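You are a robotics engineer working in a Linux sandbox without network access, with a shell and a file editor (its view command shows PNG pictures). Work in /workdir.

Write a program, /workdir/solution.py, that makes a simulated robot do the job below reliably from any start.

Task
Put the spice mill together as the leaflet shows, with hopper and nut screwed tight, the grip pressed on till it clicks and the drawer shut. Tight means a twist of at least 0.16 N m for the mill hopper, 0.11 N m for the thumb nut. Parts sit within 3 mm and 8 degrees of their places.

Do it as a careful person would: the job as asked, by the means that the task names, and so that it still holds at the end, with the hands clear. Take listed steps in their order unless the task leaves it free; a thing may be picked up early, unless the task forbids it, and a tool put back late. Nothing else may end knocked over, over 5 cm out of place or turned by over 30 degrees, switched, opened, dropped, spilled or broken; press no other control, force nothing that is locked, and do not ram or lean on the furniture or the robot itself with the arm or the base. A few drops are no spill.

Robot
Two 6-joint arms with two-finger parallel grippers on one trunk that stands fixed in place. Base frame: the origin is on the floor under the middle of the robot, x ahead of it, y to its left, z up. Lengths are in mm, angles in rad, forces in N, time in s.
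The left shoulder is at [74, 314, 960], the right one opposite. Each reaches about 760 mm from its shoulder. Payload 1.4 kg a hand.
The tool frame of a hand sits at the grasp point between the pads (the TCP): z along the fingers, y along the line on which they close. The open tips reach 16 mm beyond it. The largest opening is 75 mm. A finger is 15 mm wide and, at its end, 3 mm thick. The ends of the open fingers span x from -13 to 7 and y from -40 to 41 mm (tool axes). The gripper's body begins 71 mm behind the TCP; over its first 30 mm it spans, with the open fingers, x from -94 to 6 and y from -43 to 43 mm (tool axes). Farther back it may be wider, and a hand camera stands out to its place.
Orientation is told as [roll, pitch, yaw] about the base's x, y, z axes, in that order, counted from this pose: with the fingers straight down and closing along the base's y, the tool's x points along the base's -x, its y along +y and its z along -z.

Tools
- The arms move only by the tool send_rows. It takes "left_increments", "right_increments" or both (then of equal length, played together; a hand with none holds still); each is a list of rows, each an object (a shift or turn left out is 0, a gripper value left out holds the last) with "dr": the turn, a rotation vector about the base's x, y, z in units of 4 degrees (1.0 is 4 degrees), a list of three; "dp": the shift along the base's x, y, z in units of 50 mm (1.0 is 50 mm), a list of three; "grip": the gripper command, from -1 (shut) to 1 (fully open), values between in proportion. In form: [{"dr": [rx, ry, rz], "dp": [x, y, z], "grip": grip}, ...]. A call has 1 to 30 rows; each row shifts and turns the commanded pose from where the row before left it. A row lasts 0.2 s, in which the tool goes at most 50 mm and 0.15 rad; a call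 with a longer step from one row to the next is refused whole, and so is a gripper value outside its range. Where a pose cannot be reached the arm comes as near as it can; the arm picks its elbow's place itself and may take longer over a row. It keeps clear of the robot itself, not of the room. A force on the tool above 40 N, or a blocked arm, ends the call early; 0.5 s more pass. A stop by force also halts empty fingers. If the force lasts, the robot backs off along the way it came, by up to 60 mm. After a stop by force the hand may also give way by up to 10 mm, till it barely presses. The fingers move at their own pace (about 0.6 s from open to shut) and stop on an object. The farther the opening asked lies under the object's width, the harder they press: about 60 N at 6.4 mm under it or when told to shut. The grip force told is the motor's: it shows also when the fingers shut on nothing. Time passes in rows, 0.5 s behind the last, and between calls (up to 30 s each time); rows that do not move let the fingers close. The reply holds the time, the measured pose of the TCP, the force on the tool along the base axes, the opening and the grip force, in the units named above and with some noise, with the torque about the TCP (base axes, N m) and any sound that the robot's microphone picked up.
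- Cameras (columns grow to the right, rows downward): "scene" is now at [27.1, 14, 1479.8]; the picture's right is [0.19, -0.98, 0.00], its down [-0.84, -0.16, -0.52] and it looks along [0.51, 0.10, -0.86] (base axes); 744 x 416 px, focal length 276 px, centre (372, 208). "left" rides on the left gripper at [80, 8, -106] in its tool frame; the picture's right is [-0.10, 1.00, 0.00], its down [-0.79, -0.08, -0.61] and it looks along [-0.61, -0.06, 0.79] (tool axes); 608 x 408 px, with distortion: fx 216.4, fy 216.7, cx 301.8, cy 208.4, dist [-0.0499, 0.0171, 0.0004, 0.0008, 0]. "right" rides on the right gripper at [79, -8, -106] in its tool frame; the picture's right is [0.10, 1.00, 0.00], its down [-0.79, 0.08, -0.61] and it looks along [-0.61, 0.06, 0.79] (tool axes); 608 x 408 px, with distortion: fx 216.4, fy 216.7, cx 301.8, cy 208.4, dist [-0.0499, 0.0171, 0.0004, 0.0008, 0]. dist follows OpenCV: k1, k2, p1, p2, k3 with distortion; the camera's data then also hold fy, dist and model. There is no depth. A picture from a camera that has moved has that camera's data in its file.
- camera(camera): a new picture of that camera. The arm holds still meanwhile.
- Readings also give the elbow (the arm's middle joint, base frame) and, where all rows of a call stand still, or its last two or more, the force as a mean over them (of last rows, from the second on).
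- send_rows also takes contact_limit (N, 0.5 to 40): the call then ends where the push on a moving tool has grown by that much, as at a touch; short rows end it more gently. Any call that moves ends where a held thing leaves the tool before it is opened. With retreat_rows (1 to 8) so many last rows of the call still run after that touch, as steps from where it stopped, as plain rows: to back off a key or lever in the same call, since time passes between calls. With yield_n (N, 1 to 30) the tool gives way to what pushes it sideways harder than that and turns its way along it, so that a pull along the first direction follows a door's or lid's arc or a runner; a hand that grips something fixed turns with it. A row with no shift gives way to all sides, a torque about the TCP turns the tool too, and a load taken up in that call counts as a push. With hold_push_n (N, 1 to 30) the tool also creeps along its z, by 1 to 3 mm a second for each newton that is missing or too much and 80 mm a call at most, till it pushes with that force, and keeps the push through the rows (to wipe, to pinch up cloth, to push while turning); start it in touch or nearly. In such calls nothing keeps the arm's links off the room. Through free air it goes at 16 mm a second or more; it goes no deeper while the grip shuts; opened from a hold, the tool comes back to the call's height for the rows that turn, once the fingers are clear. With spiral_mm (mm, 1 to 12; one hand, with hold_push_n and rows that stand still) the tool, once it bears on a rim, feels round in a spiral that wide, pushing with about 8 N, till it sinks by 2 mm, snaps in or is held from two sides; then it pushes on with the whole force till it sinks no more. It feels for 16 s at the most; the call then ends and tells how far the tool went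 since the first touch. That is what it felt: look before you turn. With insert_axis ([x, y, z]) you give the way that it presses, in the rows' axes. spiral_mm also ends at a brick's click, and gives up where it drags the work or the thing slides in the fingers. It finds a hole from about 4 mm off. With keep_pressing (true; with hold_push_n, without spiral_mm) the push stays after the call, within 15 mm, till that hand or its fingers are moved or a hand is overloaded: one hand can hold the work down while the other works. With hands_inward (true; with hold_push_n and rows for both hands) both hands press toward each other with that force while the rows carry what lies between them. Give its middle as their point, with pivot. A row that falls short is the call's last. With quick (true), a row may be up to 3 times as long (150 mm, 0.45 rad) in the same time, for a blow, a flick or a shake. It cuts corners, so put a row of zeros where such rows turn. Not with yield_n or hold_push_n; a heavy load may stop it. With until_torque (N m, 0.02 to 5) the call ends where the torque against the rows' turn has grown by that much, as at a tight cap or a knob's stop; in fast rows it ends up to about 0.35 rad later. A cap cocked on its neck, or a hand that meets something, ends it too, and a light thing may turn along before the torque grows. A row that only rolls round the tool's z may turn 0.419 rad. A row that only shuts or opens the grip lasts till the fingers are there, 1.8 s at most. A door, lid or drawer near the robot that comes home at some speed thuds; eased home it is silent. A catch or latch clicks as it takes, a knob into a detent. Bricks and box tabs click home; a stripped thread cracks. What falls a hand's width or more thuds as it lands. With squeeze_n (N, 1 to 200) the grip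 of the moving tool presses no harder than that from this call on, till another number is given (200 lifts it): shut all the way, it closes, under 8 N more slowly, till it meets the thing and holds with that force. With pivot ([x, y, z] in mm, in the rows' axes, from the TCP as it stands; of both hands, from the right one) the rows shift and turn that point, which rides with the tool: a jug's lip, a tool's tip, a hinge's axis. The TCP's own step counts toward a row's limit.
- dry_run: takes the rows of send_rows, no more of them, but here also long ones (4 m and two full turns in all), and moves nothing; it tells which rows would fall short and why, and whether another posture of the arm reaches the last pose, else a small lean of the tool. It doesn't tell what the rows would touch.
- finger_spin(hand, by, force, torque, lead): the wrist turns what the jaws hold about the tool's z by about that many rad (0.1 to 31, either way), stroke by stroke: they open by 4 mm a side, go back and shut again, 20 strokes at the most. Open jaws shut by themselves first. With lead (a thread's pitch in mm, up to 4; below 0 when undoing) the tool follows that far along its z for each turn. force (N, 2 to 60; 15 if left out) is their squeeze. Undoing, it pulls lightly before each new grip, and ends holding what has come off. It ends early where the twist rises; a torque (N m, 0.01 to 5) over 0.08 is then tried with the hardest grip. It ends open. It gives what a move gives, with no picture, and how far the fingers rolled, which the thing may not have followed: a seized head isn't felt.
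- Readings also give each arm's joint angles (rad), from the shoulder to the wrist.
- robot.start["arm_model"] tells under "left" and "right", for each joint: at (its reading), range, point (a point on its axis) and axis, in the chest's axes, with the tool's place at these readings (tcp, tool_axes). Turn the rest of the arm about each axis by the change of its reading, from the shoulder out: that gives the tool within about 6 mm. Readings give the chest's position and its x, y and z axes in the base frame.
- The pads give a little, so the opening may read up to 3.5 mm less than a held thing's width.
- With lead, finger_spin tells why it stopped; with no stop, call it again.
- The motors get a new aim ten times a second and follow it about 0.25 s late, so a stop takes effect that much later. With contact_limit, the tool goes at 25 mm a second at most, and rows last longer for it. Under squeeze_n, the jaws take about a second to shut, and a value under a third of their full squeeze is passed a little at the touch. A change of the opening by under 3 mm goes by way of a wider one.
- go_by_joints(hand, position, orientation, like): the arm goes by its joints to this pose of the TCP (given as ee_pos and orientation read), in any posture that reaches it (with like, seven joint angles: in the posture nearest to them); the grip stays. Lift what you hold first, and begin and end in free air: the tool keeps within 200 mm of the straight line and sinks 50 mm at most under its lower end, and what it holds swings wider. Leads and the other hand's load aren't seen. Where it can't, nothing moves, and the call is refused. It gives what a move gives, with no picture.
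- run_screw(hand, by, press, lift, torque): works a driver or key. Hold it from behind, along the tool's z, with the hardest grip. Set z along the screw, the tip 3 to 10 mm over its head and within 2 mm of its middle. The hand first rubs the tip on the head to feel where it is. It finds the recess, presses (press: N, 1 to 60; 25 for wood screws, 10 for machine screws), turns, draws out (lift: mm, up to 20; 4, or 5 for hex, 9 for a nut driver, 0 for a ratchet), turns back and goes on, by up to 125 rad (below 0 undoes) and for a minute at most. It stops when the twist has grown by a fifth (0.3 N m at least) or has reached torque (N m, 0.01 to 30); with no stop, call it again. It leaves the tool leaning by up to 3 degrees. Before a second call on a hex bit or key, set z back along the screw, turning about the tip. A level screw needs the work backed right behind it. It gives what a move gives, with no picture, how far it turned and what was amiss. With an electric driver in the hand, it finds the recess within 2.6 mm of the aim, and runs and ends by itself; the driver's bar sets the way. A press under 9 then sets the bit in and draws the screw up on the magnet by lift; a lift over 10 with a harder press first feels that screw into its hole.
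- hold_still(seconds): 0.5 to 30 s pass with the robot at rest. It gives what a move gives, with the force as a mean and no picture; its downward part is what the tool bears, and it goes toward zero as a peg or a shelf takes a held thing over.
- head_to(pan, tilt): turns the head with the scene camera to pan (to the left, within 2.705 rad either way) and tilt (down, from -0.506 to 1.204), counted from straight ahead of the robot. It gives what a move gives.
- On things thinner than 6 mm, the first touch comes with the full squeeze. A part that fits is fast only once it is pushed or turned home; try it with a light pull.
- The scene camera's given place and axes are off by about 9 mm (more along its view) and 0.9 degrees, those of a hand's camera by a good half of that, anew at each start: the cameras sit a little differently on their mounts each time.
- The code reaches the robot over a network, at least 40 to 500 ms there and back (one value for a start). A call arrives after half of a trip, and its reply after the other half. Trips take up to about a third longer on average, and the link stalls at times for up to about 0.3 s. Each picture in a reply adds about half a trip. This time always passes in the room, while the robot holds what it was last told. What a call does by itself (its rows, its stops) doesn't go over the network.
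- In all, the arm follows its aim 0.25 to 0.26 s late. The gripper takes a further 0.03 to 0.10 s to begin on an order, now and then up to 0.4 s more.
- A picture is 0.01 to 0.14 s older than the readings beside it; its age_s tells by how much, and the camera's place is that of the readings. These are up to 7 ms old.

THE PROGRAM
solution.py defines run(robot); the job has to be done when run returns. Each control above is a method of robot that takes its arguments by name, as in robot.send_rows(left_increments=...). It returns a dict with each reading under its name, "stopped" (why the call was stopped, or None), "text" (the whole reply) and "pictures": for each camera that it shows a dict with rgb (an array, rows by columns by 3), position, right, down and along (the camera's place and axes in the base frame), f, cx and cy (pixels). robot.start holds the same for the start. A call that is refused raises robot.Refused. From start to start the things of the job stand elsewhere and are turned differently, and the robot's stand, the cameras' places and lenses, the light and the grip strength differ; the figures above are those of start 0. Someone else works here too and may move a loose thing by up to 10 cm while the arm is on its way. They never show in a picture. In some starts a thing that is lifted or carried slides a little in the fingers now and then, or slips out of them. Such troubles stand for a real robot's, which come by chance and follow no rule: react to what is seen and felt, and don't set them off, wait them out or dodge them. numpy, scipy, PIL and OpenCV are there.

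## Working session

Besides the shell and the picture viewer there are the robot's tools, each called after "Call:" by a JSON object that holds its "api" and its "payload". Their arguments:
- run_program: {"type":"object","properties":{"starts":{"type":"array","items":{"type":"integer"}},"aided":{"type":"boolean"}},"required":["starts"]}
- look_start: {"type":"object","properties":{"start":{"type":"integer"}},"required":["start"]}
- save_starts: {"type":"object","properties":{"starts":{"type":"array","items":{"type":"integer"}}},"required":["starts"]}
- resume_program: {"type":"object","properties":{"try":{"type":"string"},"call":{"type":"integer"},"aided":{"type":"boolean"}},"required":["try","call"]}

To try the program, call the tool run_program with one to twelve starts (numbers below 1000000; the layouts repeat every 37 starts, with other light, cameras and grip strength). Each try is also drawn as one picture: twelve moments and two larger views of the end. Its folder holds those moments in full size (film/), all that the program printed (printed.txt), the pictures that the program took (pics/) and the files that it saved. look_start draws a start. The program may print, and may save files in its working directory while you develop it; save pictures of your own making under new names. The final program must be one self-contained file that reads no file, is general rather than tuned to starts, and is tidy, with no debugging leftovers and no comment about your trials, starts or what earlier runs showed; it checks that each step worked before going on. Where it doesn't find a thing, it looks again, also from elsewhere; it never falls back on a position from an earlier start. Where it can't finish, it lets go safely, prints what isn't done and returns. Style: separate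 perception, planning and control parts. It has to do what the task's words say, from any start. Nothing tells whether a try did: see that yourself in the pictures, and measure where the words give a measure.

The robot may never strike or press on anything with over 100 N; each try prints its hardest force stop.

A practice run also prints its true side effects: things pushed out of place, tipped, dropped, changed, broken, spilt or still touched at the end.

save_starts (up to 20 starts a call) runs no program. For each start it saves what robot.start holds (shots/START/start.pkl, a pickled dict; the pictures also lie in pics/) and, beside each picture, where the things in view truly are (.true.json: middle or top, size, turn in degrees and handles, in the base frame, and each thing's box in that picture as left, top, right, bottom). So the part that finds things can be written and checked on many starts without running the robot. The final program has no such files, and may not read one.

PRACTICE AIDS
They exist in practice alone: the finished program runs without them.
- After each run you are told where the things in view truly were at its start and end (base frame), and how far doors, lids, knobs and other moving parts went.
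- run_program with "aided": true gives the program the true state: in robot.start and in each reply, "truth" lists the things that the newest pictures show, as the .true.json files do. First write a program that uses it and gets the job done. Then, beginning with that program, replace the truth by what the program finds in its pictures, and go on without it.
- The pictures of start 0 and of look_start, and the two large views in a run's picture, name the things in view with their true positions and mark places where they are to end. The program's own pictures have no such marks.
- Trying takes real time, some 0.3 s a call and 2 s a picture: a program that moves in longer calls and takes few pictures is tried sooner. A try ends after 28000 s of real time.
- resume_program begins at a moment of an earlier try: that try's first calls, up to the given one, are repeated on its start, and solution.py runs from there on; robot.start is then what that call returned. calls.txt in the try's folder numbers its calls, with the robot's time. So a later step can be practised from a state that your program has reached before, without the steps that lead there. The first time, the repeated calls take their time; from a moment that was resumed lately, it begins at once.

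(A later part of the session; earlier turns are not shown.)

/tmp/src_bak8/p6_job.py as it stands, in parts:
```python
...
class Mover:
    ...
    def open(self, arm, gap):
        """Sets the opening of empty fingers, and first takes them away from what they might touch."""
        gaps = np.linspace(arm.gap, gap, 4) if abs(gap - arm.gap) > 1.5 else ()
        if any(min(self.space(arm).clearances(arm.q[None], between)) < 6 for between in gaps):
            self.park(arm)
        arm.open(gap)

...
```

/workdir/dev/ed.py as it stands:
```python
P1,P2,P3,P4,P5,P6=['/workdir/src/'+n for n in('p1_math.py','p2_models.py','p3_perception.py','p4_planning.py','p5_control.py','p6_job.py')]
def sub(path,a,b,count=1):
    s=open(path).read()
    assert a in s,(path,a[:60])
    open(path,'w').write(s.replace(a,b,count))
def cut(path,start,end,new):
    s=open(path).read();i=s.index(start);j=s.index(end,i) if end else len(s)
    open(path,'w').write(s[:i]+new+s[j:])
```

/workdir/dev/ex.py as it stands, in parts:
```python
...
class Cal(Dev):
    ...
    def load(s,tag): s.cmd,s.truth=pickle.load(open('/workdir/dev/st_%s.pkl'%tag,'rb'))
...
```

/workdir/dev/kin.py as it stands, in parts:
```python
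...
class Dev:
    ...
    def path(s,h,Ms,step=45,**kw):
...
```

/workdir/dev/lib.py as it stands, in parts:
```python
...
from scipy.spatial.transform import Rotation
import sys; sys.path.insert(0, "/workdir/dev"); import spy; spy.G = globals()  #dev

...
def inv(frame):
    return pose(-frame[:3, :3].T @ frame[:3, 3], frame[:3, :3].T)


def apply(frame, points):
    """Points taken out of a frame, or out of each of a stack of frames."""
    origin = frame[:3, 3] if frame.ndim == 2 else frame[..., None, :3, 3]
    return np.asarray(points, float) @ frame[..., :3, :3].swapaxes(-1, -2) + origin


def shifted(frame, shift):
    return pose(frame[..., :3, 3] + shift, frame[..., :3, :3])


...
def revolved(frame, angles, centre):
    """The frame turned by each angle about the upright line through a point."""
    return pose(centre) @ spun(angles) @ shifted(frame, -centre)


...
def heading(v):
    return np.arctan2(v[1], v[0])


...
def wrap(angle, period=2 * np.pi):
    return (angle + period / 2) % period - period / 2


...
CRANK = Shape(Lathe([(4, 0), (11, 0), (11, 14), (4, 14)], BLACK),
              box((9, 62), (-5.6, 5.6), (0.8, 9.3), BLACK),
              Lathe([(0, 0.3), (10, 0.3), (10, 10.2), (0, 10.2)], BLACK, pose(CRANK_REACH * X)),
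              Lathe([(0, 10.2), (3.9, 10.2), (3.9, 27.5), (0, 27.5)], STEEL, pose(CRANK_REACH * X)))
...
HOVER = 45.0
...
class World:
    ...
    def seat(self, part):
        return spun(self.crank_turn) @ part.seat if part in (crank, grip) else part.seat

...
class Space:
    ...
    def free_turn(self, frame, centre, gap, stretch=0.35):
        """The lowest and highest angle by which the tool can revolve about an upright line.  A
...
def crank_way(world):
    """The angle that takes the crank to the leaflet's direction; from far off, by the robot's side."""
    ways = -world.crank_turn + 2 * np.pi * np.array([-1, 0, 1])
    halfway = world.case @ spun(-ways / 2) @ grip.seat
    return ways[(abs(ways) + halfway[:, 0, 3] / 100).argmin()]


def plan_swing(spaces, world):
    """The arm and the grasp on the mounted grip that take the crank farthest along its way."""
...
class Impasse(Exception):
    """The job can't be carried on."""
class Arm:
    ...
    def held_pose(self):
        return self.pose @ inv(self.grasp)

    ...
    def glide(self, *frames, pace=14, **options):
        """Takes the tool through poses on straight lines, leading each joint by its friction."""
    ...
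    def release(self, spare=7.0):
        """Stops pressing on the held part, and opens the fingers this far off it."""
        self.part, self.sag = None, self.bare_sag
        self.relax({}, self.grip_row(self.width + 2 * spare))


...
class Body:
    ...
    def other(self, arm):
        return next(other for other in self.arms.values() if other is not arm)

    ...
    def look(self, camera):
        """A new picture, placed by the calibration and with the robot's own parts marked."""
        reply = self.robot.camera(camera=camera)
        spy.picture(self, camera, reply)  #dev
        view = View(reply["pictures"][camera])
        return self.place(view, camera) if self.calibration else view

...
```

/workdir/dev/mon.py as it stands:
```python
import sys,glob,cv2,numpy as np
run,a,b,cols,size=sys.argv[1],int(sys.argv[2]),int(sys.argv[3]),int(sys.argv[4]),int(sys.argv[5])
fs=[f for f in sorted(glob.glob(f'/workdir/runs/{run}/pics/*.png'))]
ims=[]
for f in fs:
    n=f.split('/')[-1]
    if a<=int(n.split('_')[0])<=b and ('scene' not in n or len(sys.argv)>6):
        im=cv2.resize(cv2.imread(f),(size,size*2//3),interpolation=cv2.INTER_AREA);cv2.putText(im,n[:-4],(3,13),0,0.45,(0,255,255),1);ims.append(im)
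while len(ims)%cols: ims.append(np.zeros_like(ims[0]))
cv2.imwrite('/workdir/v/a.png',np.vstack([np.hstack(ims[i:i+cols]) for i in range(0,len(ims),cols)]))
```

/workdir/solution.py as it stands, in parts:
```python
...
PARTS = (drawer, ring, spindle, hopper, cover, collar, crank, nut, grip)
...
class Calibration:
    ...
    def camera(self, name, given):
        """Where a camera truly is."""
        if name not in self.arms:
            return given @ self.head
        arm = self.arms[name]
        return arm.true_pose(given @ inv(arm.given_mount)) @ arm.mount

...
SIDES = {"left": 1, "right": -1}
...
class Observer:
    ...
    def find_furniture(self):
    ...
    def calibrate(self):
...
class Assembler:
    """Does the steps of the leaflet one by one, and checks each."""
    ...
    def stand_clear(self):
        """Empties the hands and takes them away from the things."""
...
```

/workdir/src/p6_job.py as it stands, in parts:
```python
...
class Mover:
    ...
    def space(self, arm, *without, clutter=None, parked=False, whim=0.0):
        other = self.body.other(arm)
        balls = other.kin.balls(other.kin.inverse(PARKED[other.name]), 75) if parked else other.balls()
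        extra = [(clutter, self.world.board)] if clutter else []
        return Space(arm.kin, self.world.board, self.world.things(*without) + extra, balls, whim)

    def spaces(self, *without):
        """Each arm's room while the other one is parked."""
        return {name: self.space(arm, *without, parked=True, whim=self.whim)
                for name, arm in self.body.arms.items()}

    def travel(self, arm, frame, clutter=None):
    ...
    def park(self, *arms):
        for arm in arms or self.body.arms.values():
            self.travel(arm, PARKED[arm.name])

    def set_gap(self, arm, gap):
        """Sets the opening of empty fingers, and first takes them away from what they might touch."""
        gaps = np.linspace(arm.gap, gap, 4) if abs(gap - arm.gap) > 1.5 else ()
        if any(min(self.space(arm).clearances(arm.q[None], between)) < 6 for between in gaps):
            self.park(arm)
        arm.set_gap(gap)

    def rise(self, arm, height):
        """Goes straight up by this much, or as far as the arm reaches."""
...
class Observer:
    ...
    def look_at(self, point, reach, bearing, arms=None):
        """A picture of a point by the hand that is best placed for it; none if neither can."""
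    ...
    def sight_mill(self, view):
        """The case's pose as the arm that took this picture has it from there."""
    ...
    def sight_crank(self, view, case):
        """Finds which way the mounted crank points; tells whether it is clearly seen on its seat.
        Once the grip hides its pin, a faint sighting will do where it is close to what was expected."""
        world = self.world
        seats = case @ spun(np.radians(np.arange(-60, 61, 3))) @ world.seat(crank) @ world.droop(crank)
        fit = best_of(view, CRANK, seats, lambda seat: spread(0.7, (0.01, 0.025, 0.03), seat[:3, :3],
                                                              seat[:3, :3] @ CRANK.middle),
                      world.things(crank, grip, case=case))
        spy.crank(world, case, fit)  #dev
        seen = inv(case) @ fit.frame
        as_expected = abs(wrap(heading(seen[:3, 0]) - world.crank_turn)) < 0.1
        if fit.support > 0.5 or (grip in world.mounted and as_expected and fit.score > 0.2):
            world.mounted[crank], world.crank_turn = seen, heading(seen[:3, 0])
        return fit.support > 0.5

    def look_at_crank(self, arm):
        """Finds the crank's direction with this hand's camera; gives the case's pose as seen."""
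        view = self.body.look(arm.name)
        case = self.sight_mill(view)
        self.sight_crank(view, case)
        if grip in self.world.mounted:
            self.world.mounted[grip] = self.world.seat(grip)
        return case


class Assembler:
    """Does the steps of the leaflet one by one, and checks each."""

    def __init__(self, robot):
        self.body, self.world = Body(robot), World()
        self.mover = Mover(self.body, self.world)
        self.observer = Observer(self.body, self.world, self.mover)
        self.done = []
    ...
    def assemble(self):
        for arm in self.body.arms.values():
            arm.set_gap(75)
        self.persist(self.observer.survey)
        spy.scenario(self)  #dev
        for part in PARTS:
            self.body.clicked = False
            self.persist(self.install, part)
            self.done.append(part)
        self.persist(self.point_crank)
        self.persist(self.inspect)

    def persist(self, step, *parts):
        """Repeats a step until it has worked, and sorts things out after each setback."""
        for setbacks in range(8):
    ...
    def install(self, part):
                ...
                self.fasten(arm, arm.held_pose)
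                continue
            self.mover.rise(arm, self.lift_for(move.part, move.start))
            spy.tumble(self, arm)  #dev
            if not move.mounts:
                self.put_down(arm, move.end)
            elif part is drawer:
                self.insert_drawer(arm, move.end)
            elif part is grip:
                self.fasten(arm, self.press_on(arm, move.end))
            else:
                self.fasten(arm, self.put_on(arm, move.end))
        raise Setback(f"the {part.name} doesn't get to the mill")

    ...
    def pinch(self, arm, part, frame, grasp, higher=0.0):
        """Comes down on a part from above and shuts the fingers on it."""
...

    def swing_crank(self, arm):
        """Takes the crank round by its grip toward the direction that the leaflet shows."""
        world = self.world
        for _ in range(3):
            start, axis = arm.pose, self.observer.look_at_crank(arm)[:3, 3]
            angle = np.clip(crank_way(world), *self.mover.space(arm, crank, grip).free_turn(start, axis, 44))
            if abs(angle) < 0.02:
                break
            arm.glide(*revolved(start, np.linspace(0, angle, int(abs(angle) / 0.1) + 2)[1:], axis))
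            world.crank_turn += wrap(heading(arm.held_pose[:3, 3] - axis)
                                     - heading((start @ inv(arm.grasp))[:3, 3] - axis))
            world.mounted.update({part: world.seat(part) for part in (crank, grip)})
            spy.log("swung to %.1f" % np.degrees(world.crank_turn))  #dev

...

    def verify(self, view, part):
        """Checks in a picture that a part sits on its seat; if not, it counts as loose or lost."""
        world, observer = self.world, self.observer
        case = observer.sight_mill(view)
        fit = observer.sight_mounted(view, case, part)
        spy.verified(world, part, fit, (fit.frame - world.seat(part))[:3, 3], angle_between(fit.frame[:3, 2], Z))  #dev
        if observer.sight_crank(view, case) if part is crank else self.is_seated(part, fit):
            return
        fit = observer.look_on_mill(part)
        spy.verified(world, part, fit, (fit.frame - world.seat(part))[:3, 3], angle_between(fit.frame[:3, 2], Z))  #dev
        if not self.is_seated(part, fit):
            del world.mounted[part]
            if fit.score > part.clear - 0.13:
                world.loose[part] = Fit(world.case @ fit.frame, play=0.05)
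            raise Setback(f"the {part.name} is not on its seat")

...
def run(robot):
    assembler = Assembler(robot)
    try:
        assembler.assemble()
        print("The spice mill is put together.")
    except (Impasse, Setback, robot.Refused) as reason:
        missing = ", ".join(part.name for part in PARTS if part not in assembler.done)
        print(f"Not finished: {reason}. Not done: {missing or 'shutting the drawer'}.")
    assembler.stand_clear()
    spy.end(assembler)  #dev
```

```bash
cd /workdir; sed -n 88,160p src/p6_job.py; grep -n "^def lookout" -A28 src/*.py; sed -n 25,90p src/p4_planning.py; sed -n 1,30p dev/spy.py; grep -h "crank seen" runs/044_start10*/printed.txt | tail -40 | cut -c1-130
```

```text
        world.loose[spindle] = Fit(world.board @ BLOCK_ON_BOARD @ pose(BLOCK_FLOOR * Z),
                                   floor=BOARD_TOP + BLOCK_FLOOR, play=0.02)
        views = []
        for name, arm in self.body.arms.items():
            for aside in (130, 310):
                views += self.look_at(apply(world.board, [10, SIDES[name] * aside, 0]), 270, 0, [arm])
            self.mover.travel(arm, PARKED[name], LOW_CLUTTER)
        views.append(self.body.look("scene"))
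        world.leaflets = find_leaflet(views[-1], world.board)
        for part in (drawer, hopper, cover, crank, collar, nut, grip, ring):
            self.find_in(views, part)

    def find_furniture(self):
        body, world = self.body, self.world
        for clear, head in itertools.product((0.74, 0.55), (None, (0.3, 0.9), (-0.3, 0.9), (0.1, 1.05))):
            if head:
                body.turn_head(*head)
            body.calibration = None
            view = body.look("scene")
            board = find_board(view)
            calibration = Calibration({name: arm.kin for name, arm in body.arms.items()},
                                      levelled(board.frame), levelled(board.frame))
            calibration.add("scene", "board", Sighting(view, BOARD, board, (0.3, 0.0005)))
            calibration.solve(2)
            body.calibration, world.board = calibration, calibration.places["board"]
            case = self.find_case(body.place(view, "scene"))
            spy.log("board %.2f case %.2f" % (board.support, case.score))  #dev
            if board.support > clear and case.score > FOUND:
                calibration.first["case"] = levelled(case.frame)
                calibration.add("scene", "case", Sighting(view, CASE, case, (0.3, 0.0005)))
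                calibration.solve(1)
                world.board, world.case = calibration.places["board"], calibration.places["case"]
                return
        raise Impasse("the board with the mill's case is not to be seen")

    def find_case(self, view):
        world = self.world
        ways = [(rotation, BOARD_TOP, 0.004, 1) for rotation in about(2, TURNS)]
        shape, members = world.mill()
        return locate([view], shape, lambda point: ways, (world.board, *TABLE),
                      world.things(*members, *world.mounted), 2)

    def calibrate(self):
        body, world, calibration = self.body, self.world, self.body.calibration
        taken = []
        for name, arm in body.arms.items():
            space = self.mover.space(arm, clutter=HIGH_CLUTTER)
            frames = calibration_views(space, apply(world.case, CASE.middle), 5)
            views, gaps = [], []
            for index, (frame, gap) in enumerate(zip(frames, (75, 50, 25, 8, 75))):
                arm.set_gap(gap)
                self.mover.reach(arm, frame, HIGH_CLUTTER)
                view = body.look(name)
                prior = spread(18, 0.06) if index < 3 else spread(8, 0.04)
                fit = track(view, CASE, calibration.places["case"], prior, [], 16)
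                spy.log("cal %s %.2f" % (name, fit.score), 2)  #dev
                if fit.score > FOUND:
                    calibration.add(name, "case", Sighting(view, CASE, fit))
                    calibration.solve(1)
                views.append(view)
                gaps.append(round(arm.gap, 1))
            calibration.add(name, "fingers", find_fingers(views, gaps, arm.kin.given_mount))
            taken += [(name, view) for view in views]
            self.mover.travel(arm, PARKED[name], HIGH_CLUTTER)
        calibration.solve(2)
        for name, view in taken:
            view.frame = calibration.camera(name, view.given)
            fit = refine([(view, BOARD, [(CASE, calibration.places["case"])])],
                         calibration.places["board"], spread(2, 0.004), (3, 2, 1.3, 0.9))
            calibration.add(name, "board", Sighting(view, BOARD, fit))
        misfits = calibration.solve(2)
        world.board, world.case = calibration.places["board"], calibration.places["case"]
        spy.calibrated(body, world, misfits)  #dev
src/p4_planning.py:191:def lookout(space, point, reach, bearing):
src/p4_planning.py-192-    """The viewpoint nearest to this range and bearing, and how far off that it is."""
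src/p4_planning.py-193-    frames, options = viewpoints(space, point, (reach, reach + 50, reach + 100))
src/p4_planning.py-194-    offness = norm((options - [reach, bearing, 1.0, 0, 0]) / [150, 1, 0.5, 0.6, 0.4], axis=1)
src/p4_planning.py-195-    for index in np.argsort(offness):
src/p4_planning.py-196-        eye = apply(frames[index], space.kin.mount[:3, 3])
src/p4_planning.py-197-        line = eye + np.linspace(0, 0.75, 30)[:, None] * (point - eye)
src/p4_planning.py-198-        if all(shape.distance(apply(inv(frame), line), 20).min() > 15
src/p4_planning.py-199-               for shape, frame in space.things if shape in (CASE, LEAFLET)):
src/p4_planning.py-200-            return offness[index], frames[index]
src/p4_planning.py-201-    return np.inf, None
src/p4_planning.py-202-
src/p4_planning.py-203-
src/p4_planning.py-204-def calibration_views(space, point, count):
src/p4_planning.py-205-    """Viewpoints that together tell most about the errors of the arm's joints."""
src/p4_planning.py-206-    frames, options = viewpoints(space, point, (230, 290, 350))
src/p4_planning.py-207-    q, slopes = space.kin.inverse(frames), []
src/p4_planning.py-208-    for nudge in np.diag(Kinematics.SPREAD[:7]):
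src/p4_planning.py-209-        offsets = nudge[:6] + nudge[6] * np.sin(q[:, 1:2]) * np.eye(6)[1]
src/p4_planning.py-210-        motion = space.kin.forward(q + offsets) @ np.linalg.inv(frames)
src/p4_planning.py-211-        slopes.append(np.c_[apply(motion, point[None])[:, 0] - point,
src/p4_planning.py-212-                            Rotation.from_matrix(motion[:, :3, :3]).as_rotvec() / 0.005])
src/p4_planning.py-213-    slopes += [np.tile(row, (len(q), 1)) for row in np.diag([10, 10, 0, 0, 0, 4])[[0, 1, 5]]]
src/p4_planning.py-214-    slopes = np.stack(slopes, -1)
src/p4_planning.py-215-    gains = slopes.swapaxes(1, 2) @ slopes
src/p4_planning.py-216-    chosen = [norm((options - [290, 0, 0.85, 0, 0]) / [200, 1, 1, 1, 1], axis=1).argmin()]
src/p4_planning.py-217-    while len(chosen) < count:
src/p4_planning.py-218-        chosen.append(np.linalg.slogdet(np.eye(10) + gains[chosen].sum(0) + gains)[1].argmax())
src/p4_planning.py-219-    return frames[chosen[:1] + sorted(chosen[1:], key=lambda index: q[index, 5])]
class World:
    """Where the things are: loose parts as fits, mounted ones as poses in the case's frame.
    `screwed` holds the angle by which each threaded part has been turned on."""

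    def __init__(self):
        self.board = self.case = None
        self.loose, self.mounted, self.screwed = {}, {}, {}
        self.crank_turn, self.leaflets = 0.0, LEAFLET_PLACES[[0, -2]]

    def things(self, *without, case=None):
        """Shapes and poses of all things but these; `case` moves the mill elsewhere."""
        case = self.case if case is None else case
        by_board = [(LEAFLET, place) for place in self.leaflets] + [(BLOCK, BLOCK_ON_BOARD)]
        fixed = [] if self.board is None else [(shape, self.board @ place) for shape, place in by_board]
        fixed += [] if case is None or CASE in without else [(CASE, case)]
        placed = {part: fit.frame for part, fit in self.loose.items()}
        placed.update({part: case @ seat for part, seat in self.mounted.items()})
        return fixed + [(part.shape, frame) for part, frame in placed.items() if part not in without]

    def knows(self, part):
        return part in self.loose or part in self.mounted

    def mill(self):
        """The case with the parts that are fast in it as one shape, and what it is made of."""
        parts = [part for part in (drawer, ring, hopper, cover, collar)
                 if part in self.mounted and norm(self.mounted[part][:3, 3] - part.seat[:3, 3]) < 1]
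        return Shape(*CASE.solids, *(solid.placed(self.mounted[part]) for part in parts
                                     for solid in part.shape.solids)), [CASE] + parts

    def seat(self, part):
        return spun(self.crank_turn) @ part.seat if part in (crank, grip) else part.seat

    def droop(self, part):
        """How a part leans on its seat: the crank hangs down until the nut is tight."""
        return pose(rotation=about(1, CRANK_DROOP * (part is crank and nut not in self.mounted)))

    def on_thread(self, part):
        """The pose in the case's frame to which a part has been screwed down."""
        left = max(0.0, 1 - self.screwed[part] / part.thread.angle)
        return shifted(part.seat, left * part.thread.length * Z)

    def in_lane(self, shape, frames):
        points = apply(inv(self.case) @ frames, shape.skin(15))
        return (DRAWER_LANE.distance(points.reshape(-1, 3), 1) < 0).reshape(points.shape[:-1]).any(-1)


class Space:
    """The room that an arm has among the things and the balls that cover the other arm.
    `whim` adds chance to the costs, so that a plan that has failed is not made again."""
    MARGIN = 22.0
    # The robot itself keeps the hand off its stand, and needs less room there than the balls take.
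    STAND_RELIEF = 13.0

    def __init__(self, kin, board, things, other_arm, whim=0.0):
        self.kin, self.board, self.things, self.other_arm, self.whim = kin, board, things, other_arm, whim

    def clearances(self, q, gap, load=NO_LOAD):
        """For a stack of postures: how far arm and load are from the floor under them, and from all
        else, which includes the board's edge.  Balls far from the fingertips count as larger, as
        their place is less sure."""
        centres, radii = self.kin.balls(q, gap)
        tips = self.kin.forward(q)
        radii = radii + 0.035 * np.clip(norm(centres[0] - tips[0, :3, 3], axis=1) - 40, 0, 200)
        centres = np.concatenate([apply(tips, load), centres], 1)
        radii = np.r_[np.zeros(len(load)), radii]
        points, sizes = centres.reshape(-1, 3), np.tile(radii, len(q))
"""development logging only"""
import numpy as np,pickle,time,cv2
G=None;job=None;truth={};n=0;now=0;calls=0;last=None;LOG=[]
np.set_printoptions(precision=2,suppress=True,linewidth=200)
NM={'drawer':'spice drawer','ring burr':'ring burr','spindle':'burr spindle','hopper':'mill hopper','cover':'hopper cover','collar':'thrust collar','crank':'mill crank','thumb nut':'thumb nut','grip':'crank grip'}
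def log(t,level=1):
    s='%4.0fs c%d #%d %s'%(now,calls,n-1,t)
    open('log.txt','a').write('%d %s\n'%(level,s))
def note(r):
    for t in r.get('truth') or []: truth[t['name']]=dict(t,pic=n)
def reply(body,r):
    global now,calls
    now=r['time'];calls+=1
    if r['stopped'] and 'torque' not in r['stopped'] or r.get('heard'): log('STOP %s heard %s'%(r['stopped'],r.get('heard')))
    with open('calls.pkl','ab') as f: pickle.dump(dict(t=now,c=calls,**{h:dict(cmd=a.command,pose=a.read_pose,F=a.reading('ft_force'),M=a.reading('torque'),gap=a.gap,part=a.part and a.part.name) for h,a in body.arms.items()}),f)
    if now>LIMIT: abort('time')
LIMIT=1500;SETBACKS=6;aborted=False;setbacks=0
def abort(why):
    global aborted
    if not aborted: aborted=True;log('ABORT '+why);raise G['Impasse']('development limit: '+why)
def setback(s):
    global setbacks
    setbacks+=1;log('SETBACK %s'%s)
    if setbacks>=SETBACKS: abort('setbacks')
def picture(body,cam,r):
    global n,last,calls
    note(r);n+=1;calls+=1;last=r['pictures'][cam]
def view(body,cam,v):
    W=job.world
    d=dict(pic=last,cam=cam,frame=v.frame,balls=v.balls,white=v.white,gap=body.arms[cam].gap if cam!='scene' else None,truth=dict(truth),
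```

```bash
cd /workdir; cp -r src /tmp/src_bak14; cat > /tmp/e1.py <<'EOF'
import sys; sys.path.insert(0,'/workdir/dev')
from ed import *
sub(P6,'''        if grip in self.world.mounted:
            self.world.mounted[grip] = self.world.seat(grip)
        return case
''','''        return case

    def survey_crank(self):
        """Finds the crank's direction from afar, where the case is in the picture with it."""
        world = self.world
        for bearing in (0, 0.7, -0.7):
            for view in self.look_at(apply(world.case @ world.seat(crank), CRANK.middle), 200, bearing):
                if self.sight_crank(view, self.sight_mill(view)):
                    return
''')
sub(P6,'''            world.mounted[crank], world.crank_turn = seen, heading(seen[:3, 0])
''','''            world.mounted[crank], world.crank_turn = seen, heading(seen[:3, 0])
            if grip in world.mounted:
                world.mounted[grip] = world.seat(grip)
''')
sub(P6,'''        if part is grip:
            self.swing_crank(arm)
''','''        if part is grip:
            for _ in range(3):
                if not self.swing_crank(arm, self.observer.look_at_crank(arm)[:3, 3]):
                    break
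''')
s=open(P6).read()
a=s.index('    def swing_crank(self, arm):');b=s.index('    def verify(self, view, part):')
s=s[:a]+'''    def swing_crank(self, arm, axis):
        """Takes the crank round by its grip toward the direction that the leaflet shows; tells
        whether it had a way to go."""
        world, start = self.world, arm.pose
        angle = np.clip(crank_way(world), *self.mover.space(arm, crank, grip).free_turn(start, axis, 44))
        if abs(angle) < 0.02:
            return False
        arm.glide(*revolved(start, np.linspace(0, angle, int(abs(angle) / 0.1) + 2)[1:], axis))
        world.crank_turn += wrap(heading(arm.held_pose[:3, 3] - axis) - heading((start @ inv(arm.grasp))[:3, 3] - axis))
        world.mounted.update({part: world.seat(part) for part in (crank, grip)})
        spy.log("swung to %.1f" % np.degrees(world.crank_turn))  #dev
        return True

    def point_crank(self):
        """Takes new holds on the grip for as long as the crank points elsewhere than on the leaflet."""
        world, mover = self.world, self.mover
        self.observer.survey_crank()
        for _ in range(4):
            name, grasp = plan_swing(mover.spaces(crank, grip), world) if abs(world.crank_turn) > 0.06 else (None, None)
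            if name is None:
                return
            spy.log("SWING %s p%.0f from %.0f" % (name, np.degrees(grasp.pitch), np.degrees(world.crank_turn)))  #dev
            arm = self.body.arms[name]
            mover.park(self.body.other(arm))
            mover.set_gap(arm, 50)
            mover.travel(arm, shifted(world.case @ world.seat(grip) @ grasp.frame, HOVER * Z))
            case = self.observer.sight_mill(self.body.look(name))
            self.pinch(arm, grip, case @ world.seat(grip), grasp)
            for _ in range(2):
                self.swing_crank(arm, case[:3, 3])
            arm.release()
            mover.rise(arm, HOVER)
            self.observer.survey_crank()

'''+s[b:]
open(P6,'w').write(s)
sub(P6,'''        self.persist(self.inspect)
''','''        self.persist(self.inspect)
        if abs(self.world.crank_turn) > 0.14:
            raise Impasse("the crank doesn't point as on the leaflet")
''')
sub(P6,"{missing or 'shutting the drawer'}","{missing or 'the last touches to crank and drawer'}")
EOF
python3 /tmp/e1.py; sed -n 76,90p src/p6_job.py; grep -n "def pinch" -A26 src/p6_job.py; grep -n "^class Body" -A40 src/p5*.py | head -70; grep -h -B1 -A7 "SWING" runs/0[34]*/log.txt | cut -c1-140 | tail -50
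```

```text
    """Keeps the world up to date by looking."""

    def __init__(self, body, world, mover):
        self.body, self.world, self.mover = body, world, mover
        self.last_seen, self.missed_at = {}, {part: [] for part in PARTS}

    def survey(self):
        """Finds board and case, calibrates cameras and arms on them, and finds the parts."""
        world = self.world
        self.mover.park()
        self.find_furniture()
        self.calibrate()
        world.loose[spindle] = Fit(world.board @ BLOCK_ON_BOARD @ pose(BLOCK_FLOOR * Z),
                                   floor=BOARD_TOP + BLOCK_FLOOR, play=0.02)
        views = []
612:    def pinch(self, arm, part, frame, grasp, higher=0.0):
613-        """Comes down on a part from above and shuts the fingers on it."""
614-        target = shifted(frame @ grasp.frame, higher * Z)
615-        miss = self.come_down(arm, target, grasp.gap)
616-        in_tool = target[:3, :3].T @ (miss + higher * Z)
617-        arm.close_on(part, grasp.frame @ pose(in_tool * [1, 0, 1]), grasp.hold.width)
618-        arm.taken_at = arm.pose
619-        spy.picked(self.world, arm, miss)  #dev
620-
621-    def carry(self, arm, frame):
622-        """Takes the held part to a pose in free air."""
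623-        part = arm.part
624-        try:
625-            self.mover.travel(arm, frame @ arm.grasp)
626-        finally:
627-            self.observer.last_seen[part] = arm.pose[:3, 3]
628-
629-    def put_down(self, arm, rest):
630-        world, part = self.world, arm.part
631-        self.carry(arm, shifted(rest, 35 * Z))
632-        self.observer.sight_held(arm, self.body.look(arm.name))
633-        target = (aligned(arm.held_pose, rest) if part.is_round else rest) @ arm.grasp
634-        if arm.kin.slack(arm.kin.inverse(target)) < 0:
635-            target = shifted(arm.pose, (BOARD_TOP - apply(arm.held_pose, part.shape.corners)[:, 2].min()) * Z)
636-        arm.settle(shifted(target, 10 * Z), 2.5)
637-        arm.glide(shifted(target, -3 * Z), pace=4)
638-        upright = rest[2, 2] > 0.99
286:class Body:
287-    """The robot: its arms, its cameras and its latest readings."""
288-
289-    def __init__(self, robot):
290-        self.robot, self.readings, self.clicked = robot, robot.start, False
291-        self.arms = {name: Arm(self, name) for name in SIDES}
292-        self.calibration, self.whites = None, {}
293-
294-    def take(self, reply):
295-        self.readings = reply
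296-        self.clicked |= "snap" in str(reply.get("heard"))
297-        spy.reply(self, reply)  #dev
298-
299-    def other(self, arm):
300-        return next(other for other in self.arms.values() if other is not arm)
301-
302-    def turn_head(self, pan, tilt):
303-        self.take(self.robot.head_to(pan=pan, tilt=tilt))
304-
305-    def look(self, camera):
306-        """A new picture, placed by the calibration and with the robot's own parts marked."""
307-        reply = self.robot.camera(camera=camera)
308-        spy.picture(self, camera, reply)  #dev
309-        view = View(reply["pictures"][camera])
310-        return self.place(view, camera) if self.calibration else view
311-
312-    def place(self, view, camera):
313-        view.frame, view.balls = self.calibration.camera(camera, view.given), np.zeros((0, 4))
314-        for name, arm in self.arms.items():
315-            if name == camera:
316-                view.own_hand = [(hand_shape(round(arm.gap)), inv(arm.kin.mount))]
317-            else:
318-                centres, radii = arm.balls()
319-                margin = np.clip(0.15 * norm(centres - arm.pose[:3, 3], axis=1), 6, 15)
320-                view.balls = np.vstack([view.balls, np.c_[apply(inv(view.frame), centres), radii + margin]])
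321-        view.balance(self.calibration.places["board"], self.whites.get(camera))
322-        self.whites[camera] = view.white
323-        spy.view(self, camera, view)  #dev
324-        return view
1 1055s c579 #68 crank seen 0.11 (0.40) turn -13.1 pin [ 68.  -16.3 156.8] |true -16
1 1059s c581 #68 SWING right p45 from -15
1 1064s c585 #69 mill 0.74 [-0.4  0.3  2.8] [-0.1   0.32 -0.1 ]
1 1064s c585 #69 crank seen 0.46 (0.64) turn -15.6 pin [ 68.2 -18.8 154.7] |true -16
1 1070s c589 #69 picked gap 26.6 miss [0.1 0.1 1.7]
1 1070s c590 #70 mill 0.76 [-0.9 -0.3  3. ] [-0.11  0.29 -0.08]
1 1070s c590 #70 crank seen 0.49 (0.65) turn -16.4 pin [ 66.8 -19.9 156. ] |true -17
1 1073s c591 #70 swung to -0.2
1 1073s c592 #71 mill 0.74 [-0.7 -1.5  3.6] [-0.14  0.01  0.43]
--
1 1055s c545 #67 crank seen 0.48 (0.61) turn -107.1 pin [-20.6 -67.5 154.5] |true -107 lean cover[-1. -0.] ollar[-1. -0.] b nut[-3. -0.]  gr
1 1059s c547 #67 SWING right p60 from -107
1 1072s c552 #68 mill 0.70 [ 0.5 -0.   2. ] [ 0.11  0.18 -0.4 ]
1 1072s c552 #68 crank seen 0.17 (0.30) turn -79.2 pin [ 12.9 -68.7 156.7] |true -107 lean cover[-1. -0.] ollar[-2. -0.] b nut[-3.  1.]  gri
1 1078s c556 #68 picked gap 26.4 miss [0.6 0.1 1.1]
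1 1078s c557 #69 mill 0.72 [-1.7 -1.   2.6] [ 0.13  0.11 -1.  ]
1 1078s c557 #69 crank seen 0.31 (0.36) turn -107.6 pin [-21.4 -66.6 154.1] |true -108 lean cover[-1. -0.] ollar[-2. -0.] b nut[-3.  1.]  gr
1 1085s c558 #69 swung to -6.8
1 1085s c559 #70 mill 0.73 [-0.5 -2.9  0.8] [ 0.01 -0.09 -0.48]
```

Call:
{"api": "save_starts", "payload": {"starts": [1067]}}

```text
shots/1067: start.pkl, pics/000_scene.true.json, pics/000_right.true.json, pics/000_left.true.json
```

```bash
cd /workdir; grep -n "robot.start\|arm_model" src/*.py; cat build.py; python3 build.py dev; cat >> solution.py <<'EOF'


def run(robot):
    import pickle
    if "arm_model" not in robot.start:
        first = pickle.load(open("/workdir/shots/1067/start.pkl", "rb"))
        for key, value in first.items():
            robot.start.setdefault(key, value)
    spy.LIMIT = 1e9
    a = Assembler(robot)
    w = a.world
    a.mover.park()
    a.observer.find_furniture()
    for p in PARTS:
        w.mounted[p] = p.seat
    a.observer.calibrate()
    a.done = list(PARTS)
    a.persist(a.point_crank)
    spy.log("POINTED %.1f" % np.degrees(w.crank_turn))
    true_way, true_survey = crank_way, a.observer.survey_crank
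    for off in (0.2, -0.12, 0.45):
        globals()["crank_way"] = lambda world: off - world.crank_turn
        name, grasp = plan_swing(a.mover.spaces(crank, grip), w)
        arm = a.body.arms[name]
        a.mover.park(a.body.other(arm))
        a.mover.set_gap(arm, 50)
        a.mover.travel(arm, shifted(w.case @ w.seat(grip) @ grasp.frame, HOVER * Z))
        case = a.observer.sight_mill(a.body.look(name))
        a.pinch(arm, grip, case @ w.seat(grip), grasp)
        a.swing_crank(arm, case[:3, 3])
        arm.release()
        a.mover.rise(arm, HOVER)
        globals()["crank_way"] = true_way
        w.crank_turn = 0.0
        w.mounted.update({p: w.seat(p) for p in (crank, grip)})
        spy.log("PUT OFF BY %.0f" % np.degrees(off))
        a.persist(a.point_crank)
        spy.log("POINTED %.1f" % np.degrees(w.crank_turn))
    a.persist(a.inspect)
    a.stand_clear()
EOF
python3 -c "import solution"; head -20 solution.py
```

```text
src/p5_control.py:29:        start = body.robot.start
src/p5_control.py:290:        self.robot, self.readings, self.clicked = robot, robot.start, False
import glob,sys,re
def text(final=False,upto=99):
    out=''
    for f in sorted(glob.glob('/workdir/src/p[0-9]_*.py')):
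        if int(f.split('/')[-1][1])<=upto: out+=open(f).read()
    if final: out=''.join(l for l in out.splitlines(True) if not l.rstrip().endswith('#dev'))
    return out
if __name__=='__main__':
    open('/workdir/dev/lib.py','w').write(text())
    if len(sys.argv)>1: open('/workdir/solution.py','w').write(text(sys.argv[1]=='final'))
"""Assembles the spice mill in the order of its leaflet.

Lengths are in mm, angles in rad, poses are 4 x 4 matrices.  The file has these parts:
geometry, models, perception, planning, control and the job itself.
"""
import copy
import functools
import itertools
from dataclasses import dataclass, replace

import cv2
import numpy as np
from scipy import ndimage
from scipy.spatial import ConvexHull
from scipy.spatial.distance import cdist
from scipy.spatial.transform import Rotation
import sys; sys.path.insert(0, "/workdir/dev"); import spy; spy.G = globals()  #dev

# ======================================================================================
# Geometry
```

```bash
cd /workdir; sed -n 24,42p src/p5_control.py; grep -n "class Kinematics" -A24 src/*.py
```

```text
    MOST_LAG = 40.0
    STIFFNESS = np.array([80, 80, 80, 10, 10, 10])

    def __init__(self, body, name):
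        self.body, self.name = body, name
        start = body.robot.start
        base = np.array(start["chest position"]) + SHOULDER_PLACE * [1, SIDES[name], 1]
        self.command = self.read_pose
        self.kin = Kinematics(base, inv(self.command) @ camera_frame(start["pictures"][name]))
        self.sag = self.bare_sag = self.trend = np.zeros(6)
        self.part = self.grasp = self.width = self.taken_at = None

    def reading(self, key):
        return self.body.readings[f"{self.name}_{key}"]

    @property
    def read_pose(self):
        return pose(self.reading("ee_pos"),
                    Rotation.from_euler("xyz", self.reading("orientation")).as_matrix() @ DOWN)
src/p2_models.py:185:class Kinematics:
src/p2_models.py-186-    """One arm as it is read, and the errors by which it truly lies elsewhere."""
src/p2_models.py-187-
src/p2_models.py-188-    # Spread of the errors: six joint offsets, the shoulder's sag, and a shift of the whole arm.
src/p2_models.py-189-    SPREAD = np.array([0.012, 0.012, 0.015, 0.04, 0.035, 0.045, 0.007, 8, 8, 8])
src/p2_models.py-190-
src/p2_models.py-191-    def __init__(self, given_base, given_mount):
src/p2_models.py-192-        self.given_base, self.given_mount = given_base, given_mount
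src/p2_models.py-193-        self.mount, self.errors = given_mount, np.zeros(len(self.SPREAD))
src/p2_models.py-194-
src/p2_models.py-195-    @property
src/p2_models.py-196-    def base(self):
src/p2_models.py-197-        return self.given_base + self.errors[7:]
src/p2_models.py-198-
src/p2_models.py-199-    def chain(self, q):
src/p2_models.py-200-        """Tool poses and the places of elbow and wrist motor, for stacks of joint angles."""
src/p2_models.py-201-        pan, shoulder, elbow, bend, tilt, roll = np.moveaxis(q, -1, 0)
src/p2_models.py-202-        plane = about(2, pan)
src/p2_models.py-203-        at_elbow = self.base + plane @ X * SHOULDER + plane @ about(1, shoulder) @ Z * UPPER_ARM
src/p2_models.py-204-        at_motor = at_elbow + plane @ about(1, shoulder + elbow - np.pi / 2) @ FOREARM
src/p2_models.py-205-        link = plane @ about(1, shoulder + elbow + bend - np.pi)
src/p2_models.py-206-        rotation = link @ about(0, tilt) @ about(2, roll) @ DOWN
src/p2_models.py-207-        position = at_motor - link @ Z * WRIST_LINK + rotation @ WRIST_TO_TCP
src/p2_models.py-208-        return pose(position, rotation), at_elbow, at_motor
src/p2_models.py-209-
```

```bash
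cd /workdir; python3 - <<'EOF'
s=open('solution.py').read()
a=s.index('    import pickle\n    if "arm_model"');b=s.index('    spy.LIMIT = 1e9')
s=s[:a]+'''    pictures = {name: robot.camera(camera=name)["pictures"][name] for name in SIDES}
    robot.start = dict(robot.hold_still(seconds=0.5), pictures=pictures)
'''+s[b:]
open('solution.py','w').write(s)
open('/tmp/wrapper.py','w').write(s[s.rindex('\n\ndef run(robot):'):])
EOF
python3 -c "import solution"
```

```text
(no output)
```

Call:
{"api": "resume_program", "payload": {"try": "045_start1067", "call": 499, "aided": true}}

```text
start 1067: the program crashed; ended at 1224 s after 51 calls; force stops 0; side effects: none; picture: runs/047_start1067/film.png
truly, at the start (base frame, mm): spice mill case middle [505.0, 137.0, 796.0], turned -90.0 degrees; spice drawer middle [558.0, -64.0, 774.0], turned -165.0 degrees; ring burr middle [552.0, 487.0, 752.0], turned 16.0 degrees; burr spindle middle [550.0, 297.0, 814.0], turned -90.0 degrees; hopper cover middle [394.0, 292.0, 762.0], turned -18.0 degrees; thrust collar middle [383.0, 471.0, 754.0], turned -178.0 degrees; mill crank middle [350.0, -195.0, 763.0], turned 144.0 degrees; mill hopper middle [472.0, 414.0, 777.0], turned -134.0 degrees; thumb nut middle [422.0, -211.0, 751.0], turned -33.0 degrees; crank grip middle [522.0, -165.0, 771.0], turned -24.0 degrees; pastry board middle [460.0, 137.0, 753.0], turned -90.0 degrees
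truly, at the end (base frame, mm): spice mill case middle [505.0, 137.0, 796.0], turned -90.0 degrees; spice drawer middle [487.0, 138.0, 786.0], turned -90.0 degrees; hopper cover middle [510.0, 137.0, 885.0], turned -27.0 degrees; thrust collar middle [510.0, 136.0, 901.0], turned 154.0 degrees; mill crank middle [502.0, 102.0, 921.0], turned -102.0 degrees; mill hopper middle [510.0, 137.0, 854.0], turned -160.0 degrees; thumb nut middle [510.0, 135.0, 933.0], turned -75.0 degrees; crank grip middle [495.0, 67.0, 937.0], turned -57.0 degrees; pastry board middle [460.0, 137.0, 753.0], turned -90.0 degrees; mill leaflet middle [772.0, 141.0, 873.0], turned -90.0 degrees
Traceback (most recent call last):
  File "solution.py", line 3024, in run
    a.pinch(arm, grip, case @ w.seat(grip), grasp)
    ~~~~~~~^^^^^^^^^^^^^^^^^^^^^^^^^^^^^^^^^^^^^^^
  File "solution.py", line 2609, in pinch
    arm.close_on(part, grasp.frame @ pose(in_tool * [1, 0, 1]), grasp.hold.width)
    ~~~~~~~~~~~~^^^^^^^^^^^^^^^^^^^^^^^^^^^^^^^^^^^^^^^^^^^^^^^^^^^^^^^^^^^^^^^^^
  File "solution.py", line 1842, in close_on
    raise Setback(f"the fingers shut to {self.gap} mm on the {part.name}")
<run_path>.Setback: the fingers shut to 0.0 mm on the grip
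```

```bash
cd /workdir; cut -c1-170 runs/047_start1067/log.txt | tail -30; cd dev; python3 mon.py 047_start1067 0 999 4 450
```

```text
1    0s c1 #0 board 0.85 case 0.66
2 1133s c4 #1 cal left 0.59
2 1140s c8 #2 cal left 0.64
2 1147s c11 #3 cal left 0.59
2 1151s c14 #4 cal left 0.63
2 1157s c17 #5 cal left 0.58
2 1170s c21 #6 cal right 0.61
2 1175s c24 #7 cal right 0.63
2 1179s c27 #8 cal right 0.65
2 1184s c30 #9 cal right 0.60
2 1190s c33 #10 cal right 0.62
1 1196s c34 #10 calibrated max misfit 17.4 mean 4.3 case [511.3 132.4 752. ] err [11.3 -4.6  0.4]
1 1201s c36 #11 mill 0.65 [4.6 0.3 0.6] [ 0.21 -0.11 -0.14]
1 1201s c36 #11 crank seen 0.20 (0.32) turn -23.6 pin [ 63.2 -27.5 156.5] |true -12 lean cover[0. 0.] ollar[ 0. -1.] b nut[ 0. -2.]  grip[-15. -70.] z 937.0
1 1206s c38 #12 mill 0.66 [ 4.5  1.8 -0.6] [ 0.1  -0.02  0.01]
1 1206s c38 #12 crank seen 0.13 (0.30) turn -11.3 pin [ 68.5 -13.5 156.6] |true -12 lean cover[0. 0.] ollar[ 0. -1.] b nut[ 0. -2.]  grip[-15. -70.] z 937.0
1 1211s c40 #13 mill 0.62 [ 3.9  0.2 -0.3] [ 0.03 -0.13 -0.05]
1 1211s c40 #13 crank seen 0.25 (0.36) turn -22.3 pin [ 64.5 -26.7 155.8] |true -12 lean cover[0. 0.] ollar[ 0. -1.] b nut[ 0. -2.]  grip[-15. -70.] z 937.0
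1 1211s c40 #13 POINTED 0.0
1 1216s c43 #14 mill 0.63 [ 4.9  1.2 -0.3] [ 0.29 -0.13  0.  ]
```

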